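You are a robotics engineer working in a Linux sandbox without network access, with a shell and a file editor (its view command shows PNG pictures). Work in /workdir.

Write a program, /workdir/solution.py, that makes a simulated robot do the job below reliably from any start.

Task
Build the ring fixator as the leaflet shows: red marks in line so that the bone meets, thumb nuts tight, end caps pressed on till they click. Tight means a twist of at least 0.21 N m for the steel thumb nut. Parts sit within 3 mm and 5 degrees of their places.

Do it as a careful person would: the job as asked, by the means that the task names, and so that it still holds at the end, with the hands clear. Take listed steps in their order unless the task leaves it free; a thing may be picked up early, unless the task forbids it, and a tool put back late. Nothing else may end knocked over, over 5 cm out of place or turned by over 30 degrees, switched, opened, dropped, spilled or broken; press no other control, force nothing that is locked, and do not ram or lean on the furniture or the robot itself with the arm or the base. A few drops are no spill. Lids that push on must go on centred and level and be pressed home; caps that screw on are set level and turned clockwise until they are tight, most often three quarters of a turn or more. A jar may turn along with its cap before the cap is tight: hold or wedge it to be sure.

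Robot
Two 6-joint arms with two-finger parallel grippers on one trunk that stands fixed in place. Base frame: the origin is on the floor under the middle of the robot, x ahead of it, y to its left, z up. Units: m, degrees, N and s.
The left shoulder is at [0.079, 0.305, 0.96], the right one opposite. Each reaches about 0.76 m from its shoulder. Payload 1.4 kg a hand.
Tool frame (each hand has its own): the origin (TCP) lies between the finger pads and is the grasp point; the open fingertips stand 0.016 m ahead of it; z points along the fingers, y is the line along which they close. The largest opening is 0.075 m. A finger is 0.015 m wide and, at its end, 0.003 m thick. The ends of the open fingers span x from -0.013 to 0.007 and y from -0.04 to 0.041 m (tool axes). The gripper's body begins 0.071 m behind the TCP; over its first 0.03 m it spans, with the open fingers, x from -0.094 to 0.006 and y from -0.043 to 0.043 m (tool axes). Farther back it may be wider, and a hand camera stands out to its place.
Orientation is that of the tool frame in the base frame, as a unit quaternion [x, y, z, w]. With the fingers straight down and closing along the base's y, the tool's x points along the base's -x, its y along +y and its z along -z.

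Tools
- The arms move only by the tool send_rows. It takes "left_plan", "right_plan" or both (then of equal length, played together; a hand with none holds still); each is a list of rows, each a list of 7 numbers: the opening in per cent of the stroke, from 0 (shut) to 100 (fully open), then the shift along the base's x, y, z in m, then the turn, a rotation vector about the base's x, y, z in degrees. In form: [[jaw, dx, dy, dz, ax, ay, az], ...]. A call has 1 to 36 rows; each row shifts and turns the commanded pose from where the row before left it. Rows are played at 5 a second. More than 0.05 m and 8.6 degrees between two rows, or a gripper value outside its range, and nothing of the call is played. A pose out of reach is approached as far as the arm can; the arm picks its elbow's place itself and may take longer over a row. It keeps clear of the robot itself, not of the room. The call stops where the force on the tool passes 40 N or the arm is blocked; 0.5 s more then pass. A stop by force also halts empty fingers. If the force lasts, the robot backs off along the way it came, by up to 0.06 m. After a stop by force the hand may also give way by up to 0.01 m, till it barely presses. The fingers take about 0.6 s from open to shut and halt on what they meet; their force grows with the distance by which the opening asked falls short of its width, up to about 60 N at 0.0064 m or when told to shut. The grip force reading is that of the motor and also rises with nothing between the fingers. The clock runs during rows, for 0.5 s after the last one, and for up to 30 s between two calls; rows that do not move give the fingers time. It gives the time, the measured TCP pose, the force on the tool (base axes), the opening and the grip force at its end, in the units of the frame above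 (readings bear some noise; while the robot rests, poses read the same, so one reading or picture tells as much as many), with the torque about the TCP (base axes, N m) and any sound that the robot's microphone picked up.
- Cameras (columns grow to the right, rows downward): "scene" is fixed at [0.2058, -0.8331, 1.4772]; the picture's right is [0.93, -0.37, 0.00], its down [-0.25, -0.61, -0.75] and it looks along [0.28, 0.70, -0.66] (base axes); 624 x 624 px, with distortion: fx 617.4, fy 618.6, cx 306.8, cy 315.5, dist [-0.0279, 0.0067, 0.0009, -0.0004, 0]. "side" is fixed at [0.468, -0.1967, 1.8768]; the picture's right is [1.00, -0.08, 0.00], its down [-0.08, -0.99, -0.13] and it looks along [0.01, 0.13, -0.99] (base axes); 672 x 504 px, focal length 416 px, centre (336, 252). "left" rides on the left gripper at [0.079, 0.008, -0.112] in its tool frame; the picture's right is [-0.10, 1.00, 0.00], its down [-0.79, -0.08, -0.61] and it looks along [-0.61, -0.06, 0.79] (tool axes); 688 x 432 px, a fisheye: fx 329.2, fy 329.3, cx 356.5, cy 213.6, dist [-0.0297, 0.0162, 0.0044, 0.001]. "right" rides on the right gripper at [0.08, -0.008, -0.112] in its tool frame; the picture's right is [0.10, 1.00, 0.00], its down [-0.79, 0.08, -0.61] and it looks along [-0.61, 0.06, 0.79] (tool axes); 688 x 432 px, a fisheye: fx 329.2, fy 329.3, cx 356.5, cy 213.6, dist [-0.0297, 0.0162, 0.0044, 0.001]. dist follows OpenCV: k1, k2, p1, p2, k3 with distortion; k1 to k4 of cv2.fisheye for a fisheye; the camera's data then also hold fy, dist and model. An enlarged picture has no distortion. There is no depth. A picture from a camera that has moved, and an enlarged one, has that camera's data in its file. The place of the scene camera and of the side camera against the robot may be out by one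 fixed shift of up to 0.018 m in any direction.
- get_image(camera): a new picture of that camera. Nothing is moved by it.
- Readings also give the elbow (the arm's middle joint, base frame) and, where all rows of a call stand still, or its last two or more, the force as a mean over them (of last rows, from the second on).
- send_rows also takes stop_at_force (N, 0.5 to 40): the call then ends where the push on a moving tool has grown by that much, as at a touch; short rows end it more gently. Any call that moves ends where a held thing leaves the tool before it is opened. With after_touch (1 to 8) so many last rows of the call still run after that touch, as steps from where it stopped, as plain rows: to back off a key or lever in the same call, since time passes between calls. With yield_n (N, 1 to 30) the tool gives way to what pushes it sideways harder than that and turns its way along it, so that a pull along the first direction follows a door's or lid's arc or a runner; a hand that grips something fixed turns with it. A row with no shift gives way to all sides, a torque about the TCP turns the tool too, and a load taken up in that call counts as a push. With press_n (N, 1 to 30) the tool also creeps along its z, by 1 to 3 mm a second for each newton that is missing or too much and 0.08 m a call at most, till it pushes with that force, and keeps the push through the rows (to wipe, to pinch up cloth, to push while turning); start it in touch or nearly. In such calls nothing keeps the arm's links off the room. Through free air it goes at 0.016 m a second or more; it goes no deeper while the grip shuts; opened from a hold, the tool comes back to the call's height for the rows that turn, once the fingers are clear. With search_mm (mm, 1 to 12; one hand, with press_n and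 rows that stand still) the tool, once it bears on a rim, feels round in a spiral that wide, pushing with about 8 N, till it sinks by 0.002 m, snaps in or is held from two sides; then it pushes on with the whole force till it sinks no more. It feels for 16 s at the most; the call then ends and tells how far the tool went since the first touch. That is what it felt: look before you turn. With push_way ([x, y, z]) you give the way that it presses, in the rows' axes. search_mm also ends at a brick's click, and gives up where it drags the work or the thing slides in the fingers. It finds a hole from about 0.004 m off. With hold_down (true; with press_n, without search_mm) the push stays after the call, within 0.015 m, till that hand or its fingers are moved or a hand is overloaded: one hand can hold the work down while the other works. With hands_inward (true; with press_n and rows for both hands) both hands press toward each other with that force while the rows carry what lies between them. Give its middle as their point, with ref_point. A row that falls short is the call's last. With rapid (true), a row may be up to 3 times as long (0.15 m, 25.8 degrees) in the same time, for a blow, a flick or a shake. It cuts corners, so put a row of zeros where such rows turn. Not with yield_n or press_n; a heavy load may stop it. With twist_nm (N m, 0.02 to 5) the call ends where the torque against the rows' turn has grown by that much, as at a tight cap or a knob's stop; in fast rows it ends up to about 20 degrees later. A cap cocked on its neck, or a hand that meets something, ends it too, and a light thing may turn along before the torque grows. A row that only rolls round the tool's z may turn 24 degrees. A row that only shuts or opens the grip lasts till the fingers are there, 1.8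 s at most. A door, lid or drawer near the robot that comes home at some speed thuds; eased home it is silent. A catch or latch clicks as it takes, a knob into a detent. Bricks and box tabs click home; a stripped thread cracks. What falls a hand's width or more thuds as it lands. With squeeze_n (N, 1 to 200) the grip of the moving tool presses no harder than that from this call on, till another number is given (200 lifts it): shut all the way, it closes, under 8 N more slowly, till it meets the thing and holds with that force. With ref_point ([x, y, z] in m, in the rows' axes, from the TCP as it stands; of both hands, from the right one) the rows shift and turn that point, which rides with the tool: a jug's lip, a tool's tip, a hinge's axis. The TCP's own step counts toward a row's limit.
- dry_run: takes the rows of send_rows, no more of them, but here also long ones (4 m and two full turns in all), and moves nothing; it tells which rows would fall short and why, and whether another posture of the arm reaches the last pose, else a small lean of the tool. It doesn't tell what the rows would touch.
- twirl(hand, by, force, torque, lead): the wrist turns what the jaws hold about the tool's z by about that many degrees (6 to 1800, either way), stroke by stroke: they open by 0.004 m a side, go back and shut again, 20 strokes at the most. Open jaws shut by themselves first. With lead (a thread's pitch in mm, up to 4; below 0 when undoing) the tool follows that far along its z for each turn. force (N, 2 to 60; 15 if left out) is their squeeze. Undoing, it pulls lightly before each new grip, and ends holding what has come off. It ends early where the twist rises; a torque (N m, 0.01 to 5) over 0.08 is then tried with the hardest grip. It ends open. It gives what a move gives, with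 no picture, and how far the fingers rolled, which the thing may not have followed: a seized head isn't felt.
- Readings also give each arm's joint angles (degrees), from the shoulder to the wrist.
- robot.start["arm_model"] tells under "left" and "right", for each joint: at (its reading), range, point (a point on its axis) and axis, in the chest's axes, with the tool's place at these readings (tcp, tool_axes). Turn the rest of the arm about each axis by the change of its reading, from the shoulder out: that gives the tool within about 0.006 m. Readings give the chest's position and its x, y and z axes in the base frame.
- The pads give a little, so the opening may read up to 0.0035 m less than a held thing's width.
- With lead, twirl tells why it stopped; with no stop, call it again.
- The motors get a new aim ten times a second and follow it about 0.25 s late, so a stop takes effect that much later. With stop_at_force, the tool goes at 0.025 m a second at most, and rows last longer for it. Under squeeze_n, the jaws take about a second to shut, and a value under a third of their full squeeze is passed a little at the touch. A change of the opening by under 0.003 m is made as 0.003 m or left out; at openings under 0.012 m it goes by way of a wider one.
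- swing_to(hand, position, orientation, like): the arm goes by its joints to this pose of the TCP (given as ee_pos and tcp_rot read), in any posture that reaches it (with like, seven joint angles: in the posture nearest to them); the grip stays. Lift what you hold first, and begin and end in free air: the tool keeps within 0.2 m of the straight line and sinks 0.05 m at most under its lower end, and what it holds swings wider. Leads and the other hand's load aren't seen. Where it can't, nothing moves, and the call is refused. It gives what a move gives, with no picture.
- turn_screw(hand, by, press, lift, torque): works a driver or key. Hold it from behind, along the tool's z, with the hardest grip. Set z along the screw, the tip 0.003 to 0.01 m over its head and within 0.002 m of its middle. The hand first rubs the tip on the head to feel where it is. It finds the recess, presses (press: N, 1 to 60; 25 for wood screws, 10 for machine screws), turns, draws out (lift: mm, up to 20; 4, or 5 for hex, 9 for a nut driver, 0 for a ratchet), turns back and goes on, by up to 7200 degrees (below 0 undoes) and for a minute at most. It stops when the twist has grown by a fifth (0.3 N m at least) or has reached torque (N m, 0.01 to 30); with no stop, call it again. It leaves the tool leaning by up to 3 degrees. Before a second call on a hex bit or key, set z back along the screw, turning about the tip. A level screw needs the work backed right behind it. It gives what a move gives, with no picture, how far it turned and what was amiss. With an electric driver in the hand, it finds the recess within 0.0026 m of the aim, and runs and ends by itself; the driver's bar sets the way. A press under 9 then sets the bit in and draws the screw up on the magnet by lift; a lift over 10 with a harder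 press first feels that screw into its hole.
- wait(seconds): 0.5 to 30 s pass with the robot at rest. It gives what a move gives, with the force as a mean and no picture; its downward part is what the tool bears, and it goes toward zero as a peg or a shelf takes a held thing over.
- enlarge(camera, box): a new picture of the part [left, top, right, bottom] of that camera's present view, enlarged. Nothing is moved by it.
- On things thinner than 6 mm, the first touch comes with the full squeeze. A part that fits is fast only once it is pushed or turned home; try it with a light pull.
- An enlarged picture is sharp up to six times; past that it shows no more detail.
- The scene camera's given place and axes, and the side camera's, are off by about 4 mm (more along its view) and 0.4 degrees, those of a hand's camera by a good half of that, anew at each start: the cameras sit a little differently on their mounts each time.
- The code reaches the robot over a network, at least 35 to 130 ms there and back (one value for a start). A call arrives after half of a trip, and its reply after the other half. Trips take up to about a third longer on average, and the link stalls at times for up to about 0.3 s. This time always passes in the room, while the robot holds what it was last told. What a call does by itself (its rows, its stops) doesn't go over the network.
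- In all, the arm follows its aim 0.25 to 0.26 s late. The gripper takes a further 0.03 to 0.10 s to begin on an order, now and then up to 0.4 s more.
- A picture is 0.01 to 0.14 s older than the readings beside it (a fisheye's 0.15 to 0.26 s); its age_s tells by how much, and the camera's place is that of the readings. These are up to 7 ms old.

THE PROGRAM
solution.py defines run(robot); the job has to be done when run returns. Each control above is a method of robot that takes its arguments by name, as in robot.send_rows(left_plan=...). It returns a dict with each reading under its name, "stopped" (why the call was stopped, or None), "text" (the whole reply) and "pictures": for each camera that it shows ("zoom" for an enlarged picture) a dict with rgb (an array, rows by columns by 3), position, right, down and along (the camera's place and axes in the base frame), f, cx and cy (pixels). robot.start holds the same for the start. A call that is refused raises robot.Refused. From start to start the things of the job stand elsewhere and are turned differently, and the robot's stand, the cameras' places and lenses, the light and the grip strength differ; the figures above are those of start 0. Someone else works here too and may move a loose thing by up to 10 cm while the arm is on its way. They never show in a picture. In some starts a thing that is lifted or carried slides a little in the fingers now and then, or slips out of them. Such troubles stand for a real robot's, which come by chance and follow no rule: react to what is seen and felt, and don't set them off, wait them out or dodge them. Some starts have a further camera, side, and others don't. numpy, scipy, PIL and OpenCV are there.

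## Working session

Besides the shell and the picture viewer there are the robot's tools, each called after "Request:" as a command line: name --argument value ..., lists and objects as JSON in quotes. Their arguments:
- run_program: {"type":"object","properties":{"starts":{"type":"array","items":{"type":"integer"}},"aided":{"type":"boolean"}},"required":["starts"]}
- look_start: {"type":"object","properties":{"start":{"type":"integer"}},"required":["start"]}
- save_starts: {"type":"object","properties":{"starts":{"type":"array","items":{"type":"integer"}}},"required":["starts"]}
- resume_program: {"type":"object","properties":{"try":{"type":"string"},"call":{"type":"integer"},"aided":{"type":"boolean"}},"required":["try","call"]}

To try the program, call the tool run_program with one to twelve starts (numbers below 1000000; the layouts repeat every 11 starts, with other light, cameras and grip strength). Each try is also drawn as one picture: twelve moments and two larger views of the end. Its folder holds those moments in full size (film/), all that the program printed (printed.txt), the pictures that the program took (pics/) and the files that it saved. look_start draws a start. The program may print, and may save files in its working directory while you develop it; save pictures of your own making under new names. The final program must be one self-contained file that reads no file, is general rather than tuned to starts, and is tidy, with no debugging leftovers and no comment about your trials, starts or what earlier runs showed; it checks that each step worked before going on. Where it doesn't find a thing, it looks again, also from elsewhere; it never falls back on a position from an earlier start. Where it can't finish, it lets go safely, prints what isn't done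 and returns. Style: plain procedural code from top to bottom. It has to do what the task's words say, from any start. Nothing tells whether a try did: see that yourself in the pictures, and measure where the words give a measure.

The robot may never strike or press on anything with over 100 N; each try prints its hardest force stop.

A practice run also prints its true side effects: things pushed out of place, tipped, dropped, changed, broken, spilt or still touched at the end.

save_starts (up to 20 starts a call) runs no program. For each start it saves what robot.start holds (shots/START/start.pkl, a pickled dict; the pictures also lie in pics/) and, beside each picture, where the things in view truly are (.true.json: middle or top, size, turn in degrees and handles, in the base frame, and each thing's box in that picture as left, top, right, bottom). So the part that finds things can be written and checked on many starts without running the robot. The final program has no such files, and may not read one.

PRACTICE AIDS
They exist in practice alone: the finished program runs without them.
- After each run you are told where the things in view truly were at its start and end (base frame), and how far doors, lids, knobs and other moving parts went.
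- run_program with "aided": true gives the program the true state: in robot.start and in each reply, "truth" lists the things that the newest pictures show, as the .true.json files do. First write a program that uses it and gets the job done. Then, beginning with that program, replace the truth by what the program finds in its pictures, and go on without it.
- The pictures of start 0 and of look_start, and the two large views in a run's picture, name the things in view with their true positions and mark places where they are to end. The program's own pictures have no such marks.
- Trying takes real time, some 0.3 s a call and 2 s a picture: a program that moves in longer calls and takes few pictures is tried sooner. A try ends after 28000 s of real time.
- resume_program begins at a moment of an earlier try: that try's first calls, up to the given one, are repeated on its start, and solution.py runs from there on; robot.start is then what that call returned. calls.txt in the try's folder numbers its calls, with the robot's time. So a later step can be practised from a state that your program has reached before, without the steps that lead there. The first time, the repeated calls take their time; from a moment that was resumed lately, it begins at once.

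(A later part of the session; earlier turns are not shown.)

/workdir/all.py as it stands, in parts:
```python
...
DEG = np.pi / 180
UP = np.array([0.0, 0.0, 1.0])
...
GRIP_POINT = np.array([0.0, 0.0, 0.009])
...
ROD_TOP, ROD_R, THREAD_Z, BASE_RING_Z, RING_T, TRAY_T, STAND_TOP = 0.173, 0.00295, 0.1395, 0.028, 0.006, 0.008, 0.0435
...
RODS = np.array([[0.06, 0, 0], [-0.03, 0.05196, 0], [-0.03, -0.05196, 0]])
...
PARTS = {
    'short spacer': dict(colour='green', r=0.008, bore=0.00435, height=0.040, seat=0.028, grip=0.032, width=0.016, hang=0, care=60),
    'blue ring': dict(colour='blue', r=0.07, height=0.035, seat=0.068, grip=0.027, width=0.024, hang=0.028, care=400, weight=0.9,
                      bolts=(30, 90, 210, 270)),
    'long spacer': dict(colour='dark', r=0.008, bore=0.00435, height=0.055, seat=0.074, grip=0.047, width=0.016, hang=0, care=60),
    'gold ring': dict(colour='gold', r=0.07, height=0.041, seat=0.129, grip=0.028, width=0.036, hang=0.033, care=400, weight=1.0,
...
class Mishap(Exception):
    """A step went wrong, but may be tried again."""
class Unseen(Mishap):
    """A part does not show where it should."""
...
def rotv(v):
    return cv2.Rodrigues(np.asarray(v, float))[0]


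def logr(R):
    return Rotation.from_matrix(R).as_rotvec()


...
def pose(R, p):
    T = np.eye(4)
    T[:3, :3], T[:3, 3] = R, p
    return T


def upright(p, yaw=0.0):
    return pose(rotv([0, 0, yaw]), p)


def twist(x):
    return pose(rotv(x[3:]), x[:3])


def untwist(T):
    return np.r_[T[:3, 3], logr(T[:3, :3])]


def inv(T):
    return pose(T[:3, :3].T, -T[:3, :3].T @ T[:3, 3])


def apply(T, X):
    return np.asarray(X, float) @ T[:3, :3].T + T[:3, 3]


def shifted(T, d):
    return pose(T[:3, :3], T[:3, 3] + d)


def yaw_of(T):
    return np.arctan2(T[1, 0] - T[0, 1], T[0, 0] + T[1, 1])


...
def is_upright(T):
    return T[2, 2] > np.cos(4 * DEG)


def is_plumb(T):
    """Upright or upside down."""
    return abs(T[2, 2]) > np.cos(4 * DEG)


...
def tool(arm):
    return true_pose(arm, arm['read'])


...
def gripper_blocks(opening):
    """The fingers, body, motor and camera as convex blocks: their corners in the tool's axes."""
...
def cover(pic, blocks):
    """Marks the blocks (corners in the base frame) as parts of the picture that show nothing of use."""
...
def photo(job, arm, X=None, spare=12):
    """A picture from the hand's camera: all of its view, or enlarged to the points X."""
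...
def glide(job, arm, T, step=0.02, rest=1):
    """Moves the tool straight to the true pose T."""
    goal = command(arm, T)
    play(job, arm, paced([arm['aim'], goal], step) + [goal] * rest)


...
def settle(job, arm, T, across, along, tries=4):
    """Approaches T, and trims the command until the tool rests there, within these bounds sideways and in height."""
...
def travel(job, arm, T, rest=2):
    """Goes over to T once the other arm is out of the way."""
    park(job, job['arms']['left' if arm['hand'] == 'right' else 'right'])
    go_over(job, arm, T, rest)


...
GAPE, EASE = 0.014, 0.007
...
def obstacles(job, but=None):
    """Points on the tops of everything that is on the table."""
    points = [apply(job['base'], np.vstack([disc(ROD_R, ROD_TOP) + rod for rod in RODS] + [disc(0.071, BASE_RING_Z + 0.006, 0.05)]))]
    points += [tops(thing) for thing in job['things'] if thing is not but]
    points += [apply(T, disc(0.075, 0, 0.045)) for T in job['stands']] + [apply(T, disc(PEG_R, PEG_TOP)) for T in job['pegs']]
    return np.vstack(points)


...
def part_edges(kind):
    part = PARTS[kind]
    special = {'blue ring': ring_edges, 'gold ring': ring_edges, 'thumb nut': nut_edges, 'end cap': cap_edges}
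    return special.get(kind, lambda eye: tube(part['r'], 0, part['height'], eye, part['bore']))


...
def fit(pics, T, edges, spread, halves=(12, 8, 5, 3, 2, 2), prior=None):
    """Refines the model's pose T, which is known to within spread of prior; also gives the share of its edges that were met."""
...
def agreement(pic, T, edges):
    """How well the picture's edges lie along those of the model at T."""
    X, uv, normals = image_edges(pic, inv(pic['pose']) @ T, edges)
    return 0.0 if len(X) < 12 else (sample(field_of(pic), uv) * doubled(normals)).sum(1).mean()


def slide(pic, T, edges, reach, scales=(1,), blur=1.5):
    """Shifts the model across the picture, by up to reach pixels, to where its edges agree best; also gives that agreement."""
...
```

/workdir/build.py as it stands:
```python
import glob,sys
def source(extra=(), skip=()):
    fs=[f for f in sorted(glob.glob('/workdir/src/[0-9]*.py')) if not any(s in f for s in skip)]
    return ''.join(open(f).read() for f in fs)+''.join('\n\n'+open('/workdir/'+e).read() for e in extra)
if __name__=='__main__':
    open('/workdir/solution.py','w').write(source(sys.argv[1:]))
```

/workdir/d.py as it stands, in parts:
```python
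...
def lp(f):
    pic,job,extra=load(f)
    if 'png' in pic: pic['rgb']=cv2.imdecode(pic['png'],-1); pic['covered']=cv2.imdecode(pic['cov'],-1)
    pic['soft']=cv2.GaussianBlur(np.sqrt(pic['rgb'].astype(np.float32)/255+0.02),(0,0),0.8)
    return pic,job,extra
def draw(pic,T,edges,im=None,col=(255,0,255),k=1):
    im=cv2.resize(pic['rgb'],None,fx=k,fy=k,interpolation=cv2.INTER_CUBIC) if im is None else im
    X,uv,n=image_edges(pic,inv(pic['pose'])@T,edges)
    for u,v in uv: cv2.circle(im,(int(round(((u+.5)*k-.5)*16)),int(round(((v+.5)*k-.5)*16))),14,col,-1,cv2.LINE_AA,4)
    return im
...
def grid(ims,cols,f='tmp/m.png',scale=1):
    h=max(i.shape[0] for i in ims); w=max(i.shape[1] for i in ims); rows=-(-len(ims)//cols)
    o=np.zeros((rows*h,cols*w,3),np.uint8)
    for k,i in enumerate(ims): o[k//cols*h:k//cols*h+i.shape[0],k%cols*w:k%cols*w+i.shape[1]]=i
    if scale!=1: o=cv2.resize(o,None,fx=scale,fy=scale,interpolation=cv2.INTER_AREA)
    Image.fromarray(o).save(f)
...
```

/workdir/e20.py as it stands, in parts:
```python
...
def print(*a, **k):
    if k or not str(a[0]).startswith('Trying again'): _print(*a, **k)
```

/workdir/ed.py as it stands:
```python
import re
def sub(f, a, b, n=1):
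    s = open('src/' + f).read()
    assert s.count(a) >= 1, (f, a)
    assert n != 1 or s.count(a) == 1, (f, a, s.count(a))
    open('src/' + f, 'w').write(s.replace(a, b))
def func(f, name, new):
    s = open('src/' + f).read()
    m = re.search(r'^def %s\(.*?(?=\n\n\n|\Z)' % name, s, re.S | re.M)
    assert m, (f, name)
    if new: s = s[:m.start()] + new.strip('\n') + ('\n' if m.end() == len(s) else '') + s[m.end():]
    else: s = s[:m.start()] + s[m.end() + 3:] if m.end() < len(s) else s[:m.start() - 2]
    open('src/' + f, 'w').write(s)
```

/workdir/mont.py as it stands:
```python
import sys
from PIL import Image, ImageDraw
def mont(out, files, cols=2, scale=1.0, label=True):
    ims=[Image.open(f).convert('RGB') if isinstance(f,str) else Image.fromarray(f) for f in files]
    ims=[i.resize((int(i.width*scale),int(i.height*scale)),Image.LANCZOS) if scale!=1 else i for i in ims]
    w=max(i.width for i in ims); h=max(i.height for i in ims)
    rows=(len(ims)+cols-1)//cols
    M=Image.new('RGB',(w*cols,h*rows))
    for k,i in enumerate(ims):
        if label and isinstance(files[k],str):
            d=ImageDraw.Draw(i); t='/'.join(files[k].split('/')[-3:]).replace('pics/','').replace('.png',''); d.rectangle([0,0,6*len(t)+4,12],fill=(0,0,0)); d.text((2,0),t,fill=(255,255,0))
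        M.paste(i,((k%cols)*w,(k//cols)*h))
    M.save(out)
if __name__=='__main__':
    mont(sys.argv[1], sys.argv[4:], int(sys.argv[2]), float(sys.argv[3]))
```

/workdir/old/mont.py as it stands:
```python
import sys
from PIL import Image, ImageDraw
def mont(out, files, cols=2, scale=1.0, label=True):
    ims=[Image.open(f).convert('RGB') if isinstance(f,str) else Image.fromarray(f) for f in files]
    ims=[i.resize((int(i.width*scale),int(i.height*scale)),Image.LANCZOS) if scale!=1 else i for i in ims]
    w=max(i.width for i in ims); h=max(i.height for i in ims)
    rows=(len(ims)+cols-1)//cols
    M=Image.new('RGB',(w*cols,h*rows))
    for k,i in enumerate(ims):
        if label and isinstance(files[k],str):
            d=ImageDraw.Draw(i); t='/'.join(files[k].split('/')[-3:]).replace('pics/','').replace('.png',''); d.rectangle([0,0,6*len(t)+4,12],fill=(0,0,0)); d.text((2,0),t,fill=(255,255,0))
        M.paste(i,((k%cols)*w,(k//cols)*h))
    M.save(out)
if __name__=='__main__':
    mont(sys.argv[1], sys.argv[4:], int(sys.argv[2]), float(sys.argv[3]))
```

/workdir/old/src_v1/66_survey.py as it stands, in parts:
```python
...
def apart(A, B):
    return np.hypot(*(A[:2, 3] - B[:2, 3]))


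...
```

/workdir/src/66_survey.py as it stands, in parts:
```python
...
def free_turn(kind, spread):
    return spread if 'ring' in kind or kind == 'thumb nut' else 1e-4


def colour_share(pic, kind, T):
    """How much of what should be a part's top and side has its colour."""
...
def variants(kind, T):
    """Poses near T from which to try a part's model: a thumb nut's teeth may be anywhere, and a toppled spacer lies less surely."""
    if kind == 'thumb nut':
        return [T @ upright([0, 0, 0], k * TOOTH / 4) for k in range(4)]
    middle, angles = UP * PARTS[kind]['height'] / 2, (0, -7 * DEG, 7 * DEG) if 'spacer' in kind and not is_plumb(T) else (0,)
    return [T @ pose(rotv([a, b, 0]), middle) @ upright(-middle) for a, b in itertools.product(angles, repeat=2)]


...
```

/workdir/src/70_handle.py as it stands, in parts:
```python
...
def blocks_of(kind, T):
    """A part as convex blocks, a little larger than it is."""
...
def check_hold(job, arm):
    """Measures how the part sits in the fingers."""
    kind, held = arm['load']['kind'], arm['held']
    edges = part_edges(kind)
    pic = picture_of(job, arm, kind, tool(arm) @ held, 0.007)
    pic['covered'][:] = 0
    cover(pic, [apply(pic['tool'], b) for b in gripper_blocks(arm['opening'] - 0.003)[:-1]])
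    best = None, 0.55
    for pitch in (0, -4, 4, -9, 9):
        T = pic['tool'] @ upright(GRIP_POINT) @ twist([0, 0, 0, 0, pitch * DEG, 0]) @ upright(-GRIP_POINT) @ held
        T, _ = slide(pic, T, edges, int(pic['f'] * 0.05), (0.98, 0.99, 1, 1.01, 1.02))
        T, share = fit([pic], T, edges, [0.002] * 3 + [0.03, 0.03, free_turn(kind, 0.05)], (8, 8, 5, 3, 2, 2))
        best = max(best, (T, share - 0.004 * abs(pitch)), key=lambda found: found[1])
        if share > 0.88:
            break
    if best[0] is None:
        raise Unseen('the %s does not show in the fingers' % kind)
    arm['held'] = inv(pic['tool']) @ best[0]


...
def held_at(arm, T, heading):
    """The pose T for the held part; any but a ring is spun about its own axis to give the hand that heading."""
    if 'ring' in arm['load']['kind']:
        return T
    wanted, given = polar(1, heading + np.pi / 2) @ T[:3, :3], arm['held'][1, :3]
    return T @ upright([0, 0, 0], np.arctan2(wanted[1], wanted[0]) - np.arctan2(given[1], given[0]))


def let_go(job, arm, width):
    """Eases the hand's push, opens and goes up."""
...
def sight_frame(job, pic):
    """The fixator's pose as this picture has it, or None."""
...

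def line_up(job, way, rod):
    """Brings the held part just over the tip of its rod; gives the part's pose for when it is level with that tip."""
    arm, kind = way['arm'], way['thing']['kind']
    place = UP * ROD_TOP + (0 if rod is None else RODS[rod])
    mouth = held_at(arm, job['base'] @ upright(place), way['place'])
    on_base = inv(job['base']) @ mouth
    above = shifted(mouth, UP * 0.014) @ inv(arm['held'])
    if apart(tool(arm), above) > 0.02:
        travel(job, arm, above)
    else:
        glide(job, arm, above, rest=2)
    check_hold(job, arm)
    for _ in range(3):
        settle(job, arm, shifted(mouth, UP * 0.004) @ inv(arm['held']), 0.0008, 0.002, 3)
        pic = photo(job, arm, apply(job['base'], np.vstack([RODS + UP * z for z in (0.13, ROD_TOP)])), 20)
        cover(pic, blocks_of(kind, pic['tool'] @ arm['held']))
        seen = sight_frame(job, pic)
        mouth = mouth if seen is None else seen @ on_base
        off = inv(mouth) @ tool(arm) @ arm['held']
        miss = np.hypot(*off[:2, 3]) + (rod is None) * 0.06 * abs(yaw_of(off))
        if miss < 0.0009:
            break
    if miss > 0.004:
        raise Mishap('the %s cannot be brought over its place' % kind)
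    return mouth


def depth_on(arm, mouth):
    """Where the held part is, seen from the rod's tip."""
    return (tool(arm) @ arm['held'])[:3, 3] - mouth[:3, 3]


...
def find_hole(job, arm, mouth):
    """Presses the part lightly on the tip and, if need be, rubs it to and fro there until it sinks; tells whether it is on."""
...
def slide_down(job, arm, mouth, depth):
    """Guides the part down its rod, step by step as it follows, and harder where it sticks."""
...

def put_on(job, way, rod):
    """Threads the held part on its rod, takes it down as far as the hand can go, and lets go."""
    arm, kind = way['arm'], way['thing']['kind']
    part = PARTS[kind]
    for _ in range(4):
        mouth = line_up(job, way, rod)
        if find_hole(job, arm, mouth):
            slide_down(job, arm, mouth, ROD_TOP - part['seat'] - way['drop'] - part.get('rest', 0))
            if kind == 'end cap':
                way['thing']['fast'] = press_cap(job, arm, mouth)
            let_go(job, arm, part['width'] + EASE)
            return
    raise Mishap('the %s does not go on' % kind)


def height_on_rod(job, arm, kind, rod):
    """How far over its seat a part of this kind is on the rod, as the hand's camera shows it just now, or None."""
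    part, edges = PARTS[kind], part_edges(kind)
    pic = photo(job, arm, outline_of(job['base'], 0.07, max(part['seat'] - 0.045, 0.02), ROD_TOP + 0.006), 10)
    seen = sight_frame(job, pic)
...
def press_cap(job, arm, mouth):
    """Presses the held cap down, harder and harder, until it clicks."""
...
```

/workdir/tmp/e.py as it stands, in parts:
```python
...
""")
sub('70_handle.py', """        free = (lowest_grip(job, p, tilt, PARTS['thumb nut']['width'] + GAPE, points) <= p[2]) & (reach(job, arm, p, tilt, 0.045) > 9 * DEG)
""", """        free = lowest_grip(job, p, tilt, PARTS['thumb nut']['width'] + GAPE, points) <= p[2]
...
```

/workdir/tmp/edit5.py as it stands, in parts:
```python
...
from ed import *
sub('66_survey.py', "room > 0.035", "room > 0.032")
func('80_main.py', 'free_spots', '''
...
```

View /workdir/tmp/m.png

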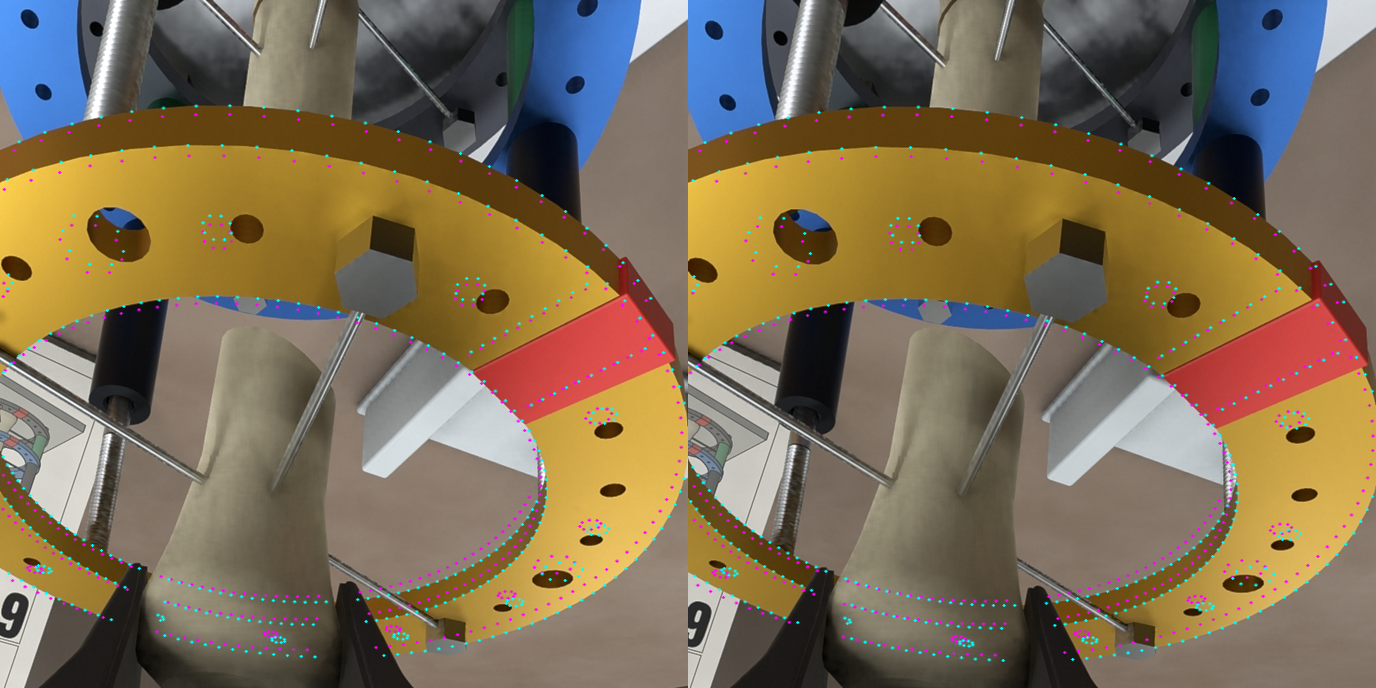

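```bash
cd /workdir && python3 - <<'E'
from ed import *
func('66_survey.py','match','''
def fit_part(pic, kind, T, spread, halves):
    """Fits a part's model; a ring's is tried at other turns too, since its rims fit at any."""
    edges = part_edges(kind)
    fits = [fit([pic], T, edges, spread, halves)]
    if 'ring' in kind:
        turned = [fits[0][0] @ upright([0, 0, 0], a * DEG) for a in np.arange(-7, 7.5, 0.5)]
        fits.append(fit([pic], max(turned, key=lambda T: agreement(pic, T, edges)), edges, spread, (5, 3, 2, 2)))
    return max(fits, key=lambda found: found[1])


def match(pic, kind, guesses, pixels, spread):
    """Lays a part's model on the picture near the best of the guesses: its pose there, and the share of its edges that are met."""
    edges, standing = part_edges(kind), is_plumb(guesses[0])
    starts = [start for T in guesses for start in variants(kind, T)]
    scales = 1 + np.linspace(-1, 1, 7) * min(0.06, 2 * spread / np.linalg.norm(starts[0][:3, 3] - pic['pose'][:3, 3]))
    T, _ = max((slide(pic, T, edges, int(min(pixels, 110)), scales) for T in starts), key=lambda found: found[1])
    lean = 0.1 if not standing else 0.03 if 'ring' in kind else 0.01
    halves = (8, 5, 5, 3, 2, 2) if standing else (16, 12, 8, 8, 5, 5, 3, 2, 2)
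    T, share = fit_part(pic, kind, T, [spread] * 3 + [lean, lean, free_turn(kind, 0.05)], halves)
    return upright(T[:3, 3], yaw_of(T)) if is_upright(T) else T, share
''')
func('70_handle.py','locate','''
def is_hidden(job, thing, eye):
    """Whether other things stand between the eye and most of this part."""
    points, blocked = obstacles(job, thing), []
    for p in apply(thing['pose'], np.linspace(0, UP * PARTS[thing['kind']]['height'], 5)):
        along = (points - p)[:, :2] @ (eye - p)[:2] / ((eye - p)[:2] ** 2).sum()
        off = points - p - along[:, None] * (eye - p)
        blocked.append(((along > 0) & (along < 1) & (np.hypot(*off[:, :2].T) < 0.004) & (off[:, 2] > 0)).any())
    return np.mean(blocked) > 0.5


def locate(job, arm, thing, margin):
    """Measures a part's pose anew, if it is within margin of where it was last seen and nothing hides it."""
    kind, T = thing['kind'], thing['pose']
    pic = picture_of(job, arm, kind, T, margin)
    T, share = match(pic, kind, [T], pic['f'] * margin / np.linalg.norm(T[:3, 3] - pic['pose'][:3, 3]), 0.005)
    if share >= (0.6 if is_upright(T) else 0.5) and colour_share(pic, kind, T) >= (0.5 if share < 0.85 else 0.2):
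        thing.update(pose=T, share=1.0)
    elif not is_hidden(job, thing, pic['pose'][:3, 3]):
        raise Unseen('the %s is not where it was' % kind)
''')
sub('70_handle.py','''    for pitch in (0, -4, 4, -9, 9):''','''    for pitch in (0, -4, 4, -9, 9, -15, 15):''')
sub('70_handle.py','''        T, share = fit([pic], T, edges, [0.002] * 3 + [0.03, 0.03, free_turn(kind, 0.05)], (8, 8, 5, 3, 2, 2))
''','''        T, share = fit_part(pic, kind, T, [0.002] * 3 + [0.03, 0.03, free_turn(kind, 0.05)], (8, 8, 5, 3, 2, 2))
''')
sub('70_handle.py','''        if share > 0.88:
            break''','''        if share > (0.8 if 'ring' in kind else 0.88):
            break''')
func('70_handle.py','line_up','''
def line_up(job, way, rod):
    """Brings the held part just over the tip of its rod; gives the part's pose for when it is level with that tip."""
    arm, kind = way['arm'], way['thing']['kind']
    place = UP * ROD_TOP + (0 if rod is None else RODS[rod])
    mouth = held_at(arm, job['base'] @ upright(place), way['place'])
    on_base = inv(job['base']) @ mouth
    above = shifted(mouth, UP * 0.014) @ inv(arm['held'])
    if apart(tool(arm), above) > 0.02:
        travel(job, arm, above)
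    else:
        glide(job, arm, above, rest=2)
    check_hold(job, arm)
    for _ in range(4):
        settle(job, arm, shifted(mouth, UP * 0.004) @ inv(arm['held']), 0.0008, 0.002, 3)
        with contextlib.suppress(Unseen):
            check_hold(job, arm)
        pic = photo(job, arm, apply(job['base'], np.vstack([RODS + UP * z for z in (0.13, ROD_TOP)])), 20)
        cover(pic, blocks_of(kind, pic['tool'] @ arm['held']))
        seen = sight_frame(job, pic)
        mouth = mouth if seen is None else seen @ on_base
        off = inv(mouth) @ tool(arm) @ arm['held']
        miss = np.hypot(*off[:2, 3]) + (rod is None) * 0.06 * abs(yaw_of(off))
        if miss < 0.0009:
            break
    if miss > 0.004:
        raise Mishap('the %s cannot be brought over its place' % kind)
    return mouth
''')
func('70_handle.py','put_on','''
def put_on(job, way, rod):
    """Threads the held part on its rod, takes it down as far as the hand can go, and lets go once it is surely on."""
    arm, kind = way['arm'], way['thing']['kind']
    part = PARTS[kind]
    depth = ROD_TOP - part['seat'] - way['drop'] - part.get('rest', 0)
    for _ in range(4):
        mouth = line_up(job, way, rod)
        if find_hole(job, arm, mouth):
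            slide_down(job, arm, mouth, depth)
            d = depth_on(arm, mouth)
            if -d[2] > min(depth - 0.004, 0.025) and np.hypot(*d[:2]) < 0.008:
                if kind == 'end cap':
                    way['thing']['fast'] = press_cap(job, arm, mouth)
                let_go(job, arm, part['width'] + EASE)
                return
        glide(job, arm, shifted(tool(arm), UP * (0.012 - depth_on(arm, mouth)[2])), 0.008, rest=0)
    raise Mishap('the %s does not go on' % kind)
''')
E
cat > t65.py <<'E'
from d import *
def mm(v): return (np.asarray(v)*1000).round(1)
run='runs/032_start80'
for n in (315,318,321):
    pic,job,ex=lp(run+'/p_%04d_frame.pkl'%n); arm=job['arms']['right']; h=arm['held'].copy()
    picture_of=lambda *a: dict(pic,covered=pic['covered'].copy())
    t=time.time(); check_hold(job,arm); x=untwist(inv(h)@arm['held']); print(n,mm(x[:3]),(x[3:]/DEG).round(1),round(time.time()-t,1))
import re
for f in sorted(glob.glob('runs/032_start81/p_*locate.pkl')+glob.glob('runs/030_start6[78]/p_*locate.pkl')):
    pic,job,ex=lp(f)
    th=min([t for t in job['things'] if t['kind']==ex['kind'] and not t['placed']],key=lambda t:apart(t['pose'],ex['T']))
    if is_hidden(job,th,pic['pose'][:3,3]): print(f,ex['kind'],round(ex['share'],2),'hidden')
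E
python3 t65.py
```

```text
Traceback (most recent call last):
  File "/workdir/t65.py", line 7, in <module>
    t=time.time(); check_hold(job,arm); x=untwist(inv(h)@arm['held']); print(n,mm(x[:3]),(x[3:]/DEG).round(1),round(time.time()-t,1))
                   ~~~~~~~~~~^^^^^^^^^
  File "all.py", line 1353, in check_hold
    pic = picture_of(job, arm, kind, tool(arm) @ held, 0.007)
  File "all.py", line 1325, in picture_of
    return photo(job, arm, outline_of(T, part['r'] + margin, -margin, part['height'] + margin))
  File "all.py", line 394, in photo
    reply = job['robot'].enlarge(camera=arm['hand'], box=[u - half, v - half, u + half, v + half])
            ~~~^^^^^^^^^
KeyError: 'robot'
```

```bash
cd /workdir && sed -i 's/    picture_of=lambda \*a: dict(pic,covered=pic\[.covered.\].copy())/    import d; d.picture_of=lambda *a: dict(pic,covered=pic["covered"].copy())/' t65.py && python3 t65.py
```

```text
315 [0.3 0.3 0. ] [ 0.3 -0.6 -0.1] 0.7Traceback (most recent call last):
  File "/workdir/t65.py", line 7, in <module>
    t=time.time(); check_hold(job,arm); x=untwist(inv(h)@arm['held']); print(n,mm(x[:3]),(x[3:]/DEG).round(1),round(time.time()-t,1))
                   ~~~~~~~~~~^^^^^^^^^
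  File "all.py", line 1365, in check_hold
    raise Unseen('the %s does not show in the fingers' % kind)
d.Unseen: the gold ring does not show in the fingers
```

```bash
cd /workdir && cat > t66.py <<'E'
from d import *
def mm(v): return (np.asarray(v)*1000).round(1)
run='runs/032_start80'
for n in (318,):
    pic,job,ex=lp(run+'/p_%04d_frame.pkl'%n); arm=job['arms']['right']; print('f',pic['f'], 'hold f',lp(run+'/p_0311_hold.pkl')[0]['f'])
    p2=dict(pic,covered=np.zeros_like(pic['covered'])); p2.pop('field',0)
    cover(p2,[apply(pic['tool'],b) for b in gripper_blocks(arm['opening']-0.003)[:-1]])
    T0=pic['tool']@arm['held']; res=[]
    for yaw in range(-10,11,2):
        for a in (-3,0,3):
            for b in (-3,0,3):
                T=T0@upright([0,0,0.028])@pose(rotv([a*DEG,b*DEG,0]),[0,0,0])@upright([0,0,-0.028],yaw*DEG)
                T,_=slide(p2,T,ring_edges,20)
                T,sh=fit([p2],T,ring_edges,[0.002]*3+[0.03,0.03,0.05],(12,8,8,5,3,2,2)); res.append((sh,yaw,a,b,T))
    res.sort(key=lambda r:-r[0])
    for sh,yaw,a,b,T in res[:6]:
        x=untwist(inv(T0)@T); print(round(sh,2),yaw,a,b,mm(x[:3]),(x[3:]/DEG).round(1),'in tool axes',(logr(inv(pic['tool'])[:3,:3]@T[:3,:3]@arm['held'][:3,:3].T)/DEG).round(1))
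    print(sum(r[0]>0.7 for r in res),len(res))
E
python3 t66.py
```

```text
f 814.3 hold f 422.8
0.76 -2 3 -3 [-0.6  0.9  0. ] [ 2.   0.2 -2.3] in tool axes [-0.2 -0.9  2.9]
0.76 -4 3 0 [-0.6  0.9  0. ] [ 2.   0.2 -2.2] in tool axes [-0.2 -0.9  2.9]
0.75 -2 0 0 [-0.7  0.9  0. ] [ 2.   0.2 -2.2] in tool axes [-0.2 -0.9  2.9]
0.75 -2 3 0 [-0.6  0.9  0. ] [ 2.   0.2 -2.2] in tool axes [-0.2 -0.9  2.9]
0.75 0 3 0 [-0.6  0.9  0. ] [ 2.   0.2 -2.2] in tool axes [-0.2 -0.9  2.9]
0.61 10 3 0 [-0.6  0.9  0. ] [ 2.   0.  10.6] in tool axes [-7.2 -1.6 -7.8]
5 99
```

```bash
cd /workdir && cat > t67.py <<'E'
import d,sys
from d import *
rng=np.random.default_rng(0); res={}
fs=sorted(glob.glob('runs/030_*/p_*hold.pkl')); rng.shuffle(fs); count={}
for f in fs:
    pic,job,ex=lp(f); arm=[a for a in job['arms'].values() if a['load'] is not None][0]; kind=arm['load']['kind']
    count[kind]=count.get(kind,0)+1
    if count[kind]>(10 if 'ring' in kind else 5) or (len(sys.argv)>1 and sys.argv[1] not in kind): continue
    ref=arm['held'].copy(); d.picture_of=lambda *a: dict(pic,covered=pic['covered'].copy())
    for k in range(4):
        x=np.r_[rng.normal(size=3)*[0.002,0.0003,0.002],rng.normal(size=3)*DEG*([2,6,4] if 'ring' in kind else [1,6,1])]
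        arm['held']=upright(GRIP_POINT)@twist(x)@upright(-GRIP_POINT)@ref; t=time.time()
        try:
            check_hold(job,arm); e=untwist(inv(ref)@arm['held']); bad=np.hypot(*e[:2])>0.0008 or np.abs(e[3:5]).max()>1.5*DEG or ('ring' in kind and abs(e[5])>0.6*DEG)
            r='wrong' if bad else 'ok'
        except Unseen: r='unseen'; e=np.zeros(6)
        res.setdefault(kind,[]).append((r,time.time()-t))
        if r!='ok': print(f[5:],kind,r,(x*np.r_[[1000]*3,[57.3]*3]).round(1),(e*np.r_[[1000]*3,[57.3]*3]).round(1))
for k,v in res.items(): print(k,{r:sum(x[0]==r for x in v) for r in ('ok','wrong','unseen')},'t %.1f'%np.mean([x[1] for x in v]))
E
timeout 550 python3 t67.py
```

```text
030_start76/p_0075_hold.pkl short spacer wrong [ 3.6 -0.   0.2 -1.5  9.9  0.9] [-0.9 -0.6 -6.9 -0.8  1.2  0.2]
030_start76/p_0075_hold.pkl short spacer wrong [ 2.1  0.   1.8  0.4  3.7 -0.2] [-0.9 -0.6 -6.9 -0.9  1.3 -0.1]
030_start76/p_0075_hold.pkl short spacer wrong [ 1.2 -0.1 -0.9  0.5 -2.9  1.4] [-1.  -0.6 -6.8 -0.7  1.  -1.4]
030_start73/p_0311_hold.pkl gold ring wrong [-0.7  0.1  1.7  2.  -8.3  8. ] [  0.   0.  -0.   0.  -0. -15.]
030_start73/p_0311_hold.pkl gold ring unseen [-1.5  0.2  0.7 -0.8  4.4  5.5] [0. 0. 0. 0. 0. 0.]
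030_start77/p_0218_hold.pkl long spacer wrong [ 2.2 -0.3  3.9 -0.9  5.7  0.5] [-0.5  0.5 -0.1  2.1  1.8  0.5]
030_start77/p_0218_hold.pkl long spacer wrong [1.5 0.3 1.5 2.  6.5 1.3] [-0.7  0.8 -0.1  2.7  2.5 -2.4]
030_start75/p_0293_hold.pkl gold ring unseen [ 1.7 -0.  -0.7 -1.7 -5.4  4.7] [0. 0. 0. 0. 0. 0.]
030_start75/p_0293_hold.pkl gold ring unseen [-0.2  0.2 -2.6 -3.9 -6.3  4.6] [0. 0. 0. 0. 0. 0.]
030_start74/p_0109_hold.pkl short spacer wrong [-0.8 -0.1 -7.8  0.5  3.3  1.8] [ 0.1  0.   0.6 -1.9 -5.5 -1.7]
030_start72/p_0175_hold.pkl blue ring unseen [-1.1 -0.   2.6 -1.9 11.6  7.5] [0. 0. 0. 0. 0. 0.]
030_start76/p_0178_hold.pkl blue ring unseen [ 2.8  0.1  1.   1.1 -4.8 -7.5] [0. 0. 0. 0. 0. 0.]
030_start69/p_0318_hold.pkl gold ring unseen [ 2.7 -0.2  1.6 -0.  -4.2  5.4] [0. 0. 0. 0. 0. 0.]
030_start69/p_0169_hold.pkl blue ring unseen [ 1.3  0.7  0.9 -2.1 -1.6 -6.2] [0. 0. 0. 0. 0. 0.]
030_start69/p_0169_hold.pkl blue ring unseen [-0.8  0.2  1.2 -2.1  1.8  4.6] [0. 0. 0. 0. 0. 0.]
030_start69/p_0169_hold.pkl blue ring unseen [  3.5  -0.2  -1.7   0.1 -17.6  -2.1] [0. 0. 0. 0. 0. 0.]
030_start68/p_0182_hold.pkl blue ring unseen [-0.1 -0.2 -0.2  0.2  5.4  8.8] [0. 0. 0. 0. 0. 0.]
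030_start70/p_0279_hold.pkl gold ring unseen [ 1.5 -0.4 -5.3 -0.2  0.4 -4.6] [0. 0. 0. 0. 0. 0.]
030_start70/p_0279_hold.pkl gold ring unseen [ 0.5 -0.2  0.8 -0.7  2.4 -7. ] [0. 0. 0. 0. 0. 0.]
030_start74/p_0296_hold.pkl gold ring unseen [-2.2 -0.1  1.   3.2 -4.7 -0.4] [0. 0. 0. 0. 0. 0.]
030_start73/p_0184_hold.pkl blue ring unseen [ 2.2 -0.3 -1.2  1.5 -3.  -7.4] [0. 0. 0. 0. 0. 0.]
030_start73/p_0184_hold.pkl blue ring unseen [ 2.1  0.   3.8  0.7  1.1 11.5] [0. 0. 0. 0. 0. 0.]
030_start67/p_0151_hold.pkl blue ring unseen [ 0.9 -1.  -2.2  1.6 -3.5 -6.5] [0. 0. 0. 0. 0. 0.]
030_start74/p_0170_hold.pkl blue ring unseen [ 0.4 -0.4  0.6 -2.1 -6.1  2.6] [0. 0. 0. 0. 0. 0.]
030_start77/p_0323_hold.pkl gold ring unseen [ 0.9 -0.  -1.2 -5.   4.   1.3] [0. 0. 0. 0. 0. 0.]
030_start77/p_0323_hold.pkl gold ring unseen [ 1.4  0.2  1.5  3.3  4.  -2.2] [0. 0. 0. 0. 0. 0.]
030_start71/p_0298_hold.pkl gold ring unseen [ 3.6 -0.3 -0.9 -1.9 -0.6  4.3] [0. 0. 0. 0. 0. 0.]
030_start71/p_0298_hold.pkl gold ring unseen [ 3.3 -0.4 -1.6 -3.2 -4.5  2.3] [0. 0. 0. 0. 0. 0.]
030_start67/p_0269_hold.pkl gold ring unseen [ 2.7 -0.1 -2.5 -3.1 -4.1  6.3] [0. 0. 0. 0. 0. 0.]
gold ring {'ok': 27, 'wrong': 1, 'unseen': 12} t 0.4
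short spacer {'ok': 16, 'wrong': 4, 'unseen': 0} t 0.1
end cap {'ok': 20, 'wrong': 0, 'unseen': 0} t 0.1
long spacer {'ok': 18, 'wrong': 2, 'unseen': 0} t 0.1
collar {'ok': 20, 'wrong': 0, 'unseen': 0} t 0.1
thumb nut {'ok': 20, 'wrong': 0, 'unseen': 0} t 0.2
blue ring {'ok': 30, 'wrong': 0, 'unseen': 10} t 0.4
```

```bash
cd /workdir && cat > t68.py <<'E'
import d,sys
from d import *
ims=[]
for f,x in (('030_start76/p_0075_hold',[2.1,0,1.8,0.4,3.7,-0.2]),('030_start77/p_0218_hold',[1.5,0.3,1.5,2,6.5,1.3])):
    pic,job,ex=lp('runs/'+f+'.pkl'); arm=[a for a in job['arms'].values() if a['load'] is not None][0]; kind=arm['load']['kind']
    ref=arm['held'].copy(); d.picture_of=lambda *a: dict(pic,covered=pic['covered'].copy())
    arm['held']=upright(GRIP_POINT)@twist(np.array(x)/np.r_[[1000]*3,[57.3]*3])@upright(-GRIP_POINT)@ref
    check_hold(job,arm); E=part_edges(kind)
    print(ex['share'],fit([pic],pic['tool']@arm['held'],E,[0.002]*3+[0.03,0.03,1e-4],(2,))[1])
    ims.append(draw(pic,pic['tool']@arm['held'],E,draw(pic,pic['tool']@ref,E),(0,255,255)))
grid(ims,2)
E
python3 t68.py; grep -h " hold " runs/030*/trace.txt runs/032*/trace.txt | awk '{print $4}' | sort -n | awk '{a[NR]=$1} END {print NR, a[1],a[2],a[3],a[5],a[10],a[20],a[40],a[int(NR/2)]}'
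```

```text
0.7474747474747475 0.9736842105263158
0.9775280898876404 0.9891304347826086
312 0.75 0.78 0.81 0.82 0.83 0.86 0.88 0.95
```

View /workdir/tmp/m.png

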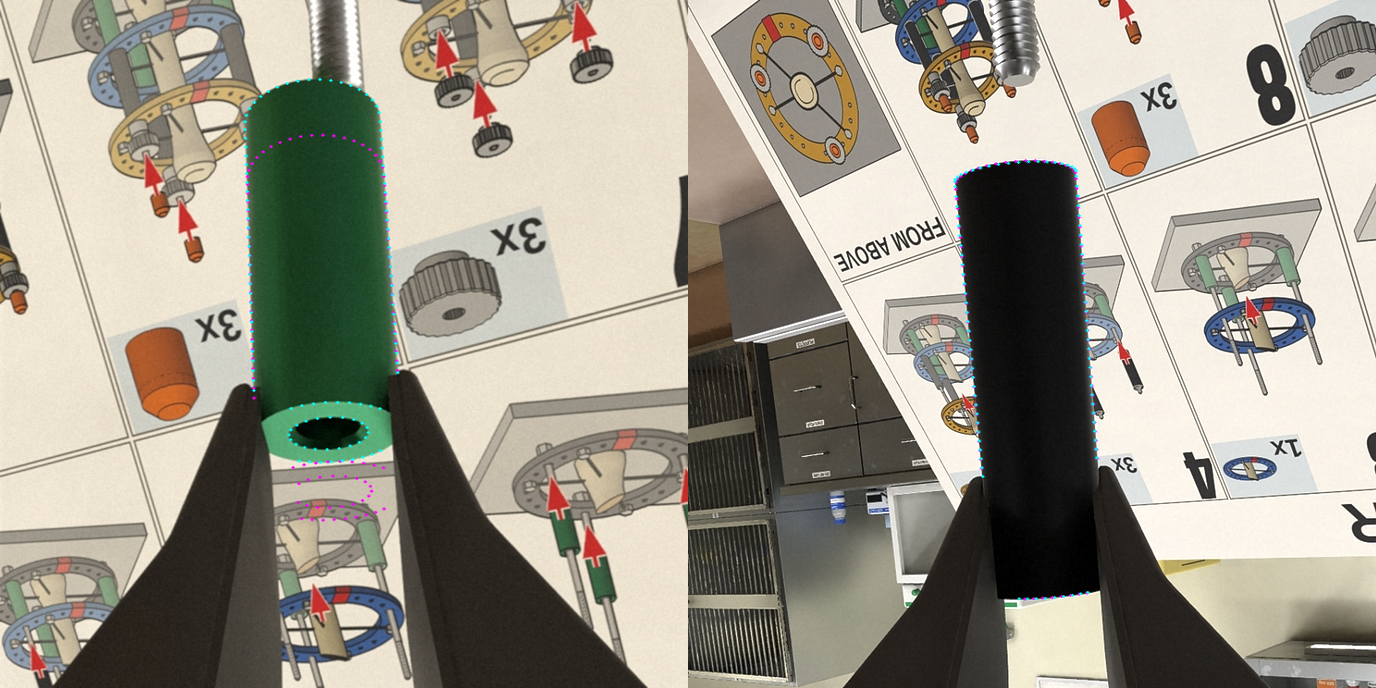

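```bash
cd /workdir && python3 - <<'E'
from ed import *
func('70_handle.py','check_hold','''
def check_hold(job, arm):
    """Measures how the part sits in the fingers, in which it may have slid or turned."""
    kind, held = arm['load']['kind'], arm['held']
    pic = picture_of(job, arm, kind, tool(arm) @ held, 0.009)
    pic['covered'][:] = 0
    cover(pic, [apply(pic['tool'], b) for b in gripper_blocks(arm['opening'] - 0.003)[:-1]])
    best, (rolls, enough) = (None, 0.55), (range(-9, 10, 3), 0.8) if 'ring' in kind else ([0], 0.88)
    for pitch, roll in sorted(itertools.product(range(-16, 17, 4), rolls), key=np.linalg.norm):
        T = pic['tool'] @ upright(GRIP_POINT) @ twist([0, 0, 0, 0, pitch * DEG, roll * DEG]) @ upright(-GRIP_POINT) @ held
        T, _ = slide(pic, T, part_edges(kind), int(pic['f'] * 0.09), (0.98, 0.99, 1, 1.01, 1.02))
        T, share = fit_part(pic, kind, T, [0.002] * 3 + [0.03, 0.03, free_turn(kind, 0.05)], (8, 8, 5, 3, 2, 2))
        best = max(best, (T, share - 0.004 * np.hypot(pitch, roll)), key=lambda found: found[1])
        if share > enough:
            break
    if best[0] is None:
        raise Unseen('the %s does not show in the fingers' % kind)
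    arm['held'] = inv(pic['tool']) @ best[0]
''')
E
timeout 550 python3 t67.py; python3 t65.py
```

```text
030_start76/p_0075_hold.pkl short spacer wrong [ 3.6 -0.   0.2 -1.5  9.9  0.9] [-0.9 -0.6 -6.9 -0.8  1.2  0.1]
030_start76/p_0075_hold.pkl short spacer wrong [ 2.1  0.   1.8  0.4  3.7 -0.2] [-0.9 -0.6 -6.9 -0.9  1.3 -0.1]
030_start76/p_0075_hold.pkl short spacer wrong [-2.9  0.3 -3.9 -0.2 -1.2 -1. ] [-1.  -0.6 -6.9 -0.7  1.1  1. ]
030_start76/p_0075_hold.pkl short spacer wrong [ 1.2 -0.1 -0.9  0.5 -2.9  1.4] [-1.  -0.6 -6.8 -0.7  1.  -1.4]
030_start77/p_0218_hold.pkl long spacer wrong [ 2.2 -0.3  3.9 -0.9  5.7  0.5] [-0.5  0.5 -0.1  2.1  1.8  0.5]
030_start77/p_0218_hold.pkl long spacer wrong [1.5 0.3 1.5 2.  6.5 1.3] [-0.7  0.8 -0.1  2.7  2.5 -2.4]
gold ring {'ok': 40, 'wrong': 0, 'unseen': 0} t 0.6
short spacer {'ok': 16, 'wrong': 4, 'unseen': 0} t 0.1
end cap {'ok': 20, 'wrong': 0, 'unseen': 0} t 0.1
long spacer {'ok': 18, 'wrong': 2, 'unseen': 0} t 0.1
collar {'ok': 20, 'wrong': 0, 'unseen': 0} t 0.1
thumb nut {'ok': 20, 'wrong': 0, 'unseen': 0} t 0.2
blue ring {'ok': 40, 'wrong': 0, 'unseen': 0} t 0.9
315 [0.3 0.3 0. ] [ 0.3 -0.6 -0.1] 6.3
318 [-0.6  0.9  0. ] [ 2.   0.2 -2.2] 6.5
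321 [-0.8  0.9 -0. ] [ 1.9  0.6 -2.3] 6.6
runs/030_start67/p_0121_locate.pkl short spacer 0.84 hidden
runs/032_start81/p_0108_locate.pkl short spacer 0.65 hidden
runs/032_start81/p_0152_locate.pkl short spacer 0.46 hidden
runs/032_start81/p_0158_locate.pkl short spacer 0.46 hidden
runs/032_start81/p_0164_locate.pkl short spacer 0.43 hidden
runs/032_start81/p_0170_locate.pkl short spacer 0.5 hidden
runs/032_start81/p_0176_locate.pkl short spacer 0.52 hidden
```

```bash
cd /workdir && python3 lint.py | grep -v "unused local" | head -30; wc -l src/*; awk 'length>150 {print FILENAME": "FNR": "length}' src/*.py | head; python3 build.py dbg.py; ls runs | tail -20
```

```text
unused globals ['Image', 'go_on', 'os', 'sys', 'time']
longest line 339 lines 1932
   87 src/00_head.py
  103 src/10_geom.py
  121 src/20_kin.py
   84 src/30_cam.py
  148 src/40_move.py
  180 src/50_plan.py
  107 src/55_models.py
  117 src/60_vis.py
  136 src/65_find.py
  226 src/66_survey.py
  339 src/70_handle.py
  208 src/80_main.py
 1856 total
030_start70
030_start71
030_start72
030_start73
030_start74
030_start75
030_start76
030_start77
031_start75
032_start78
032_start79
032_start80
032_start81
032_start82
032_start83
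032_start84
032_start85
032_start86
032_start87
032_start88
```

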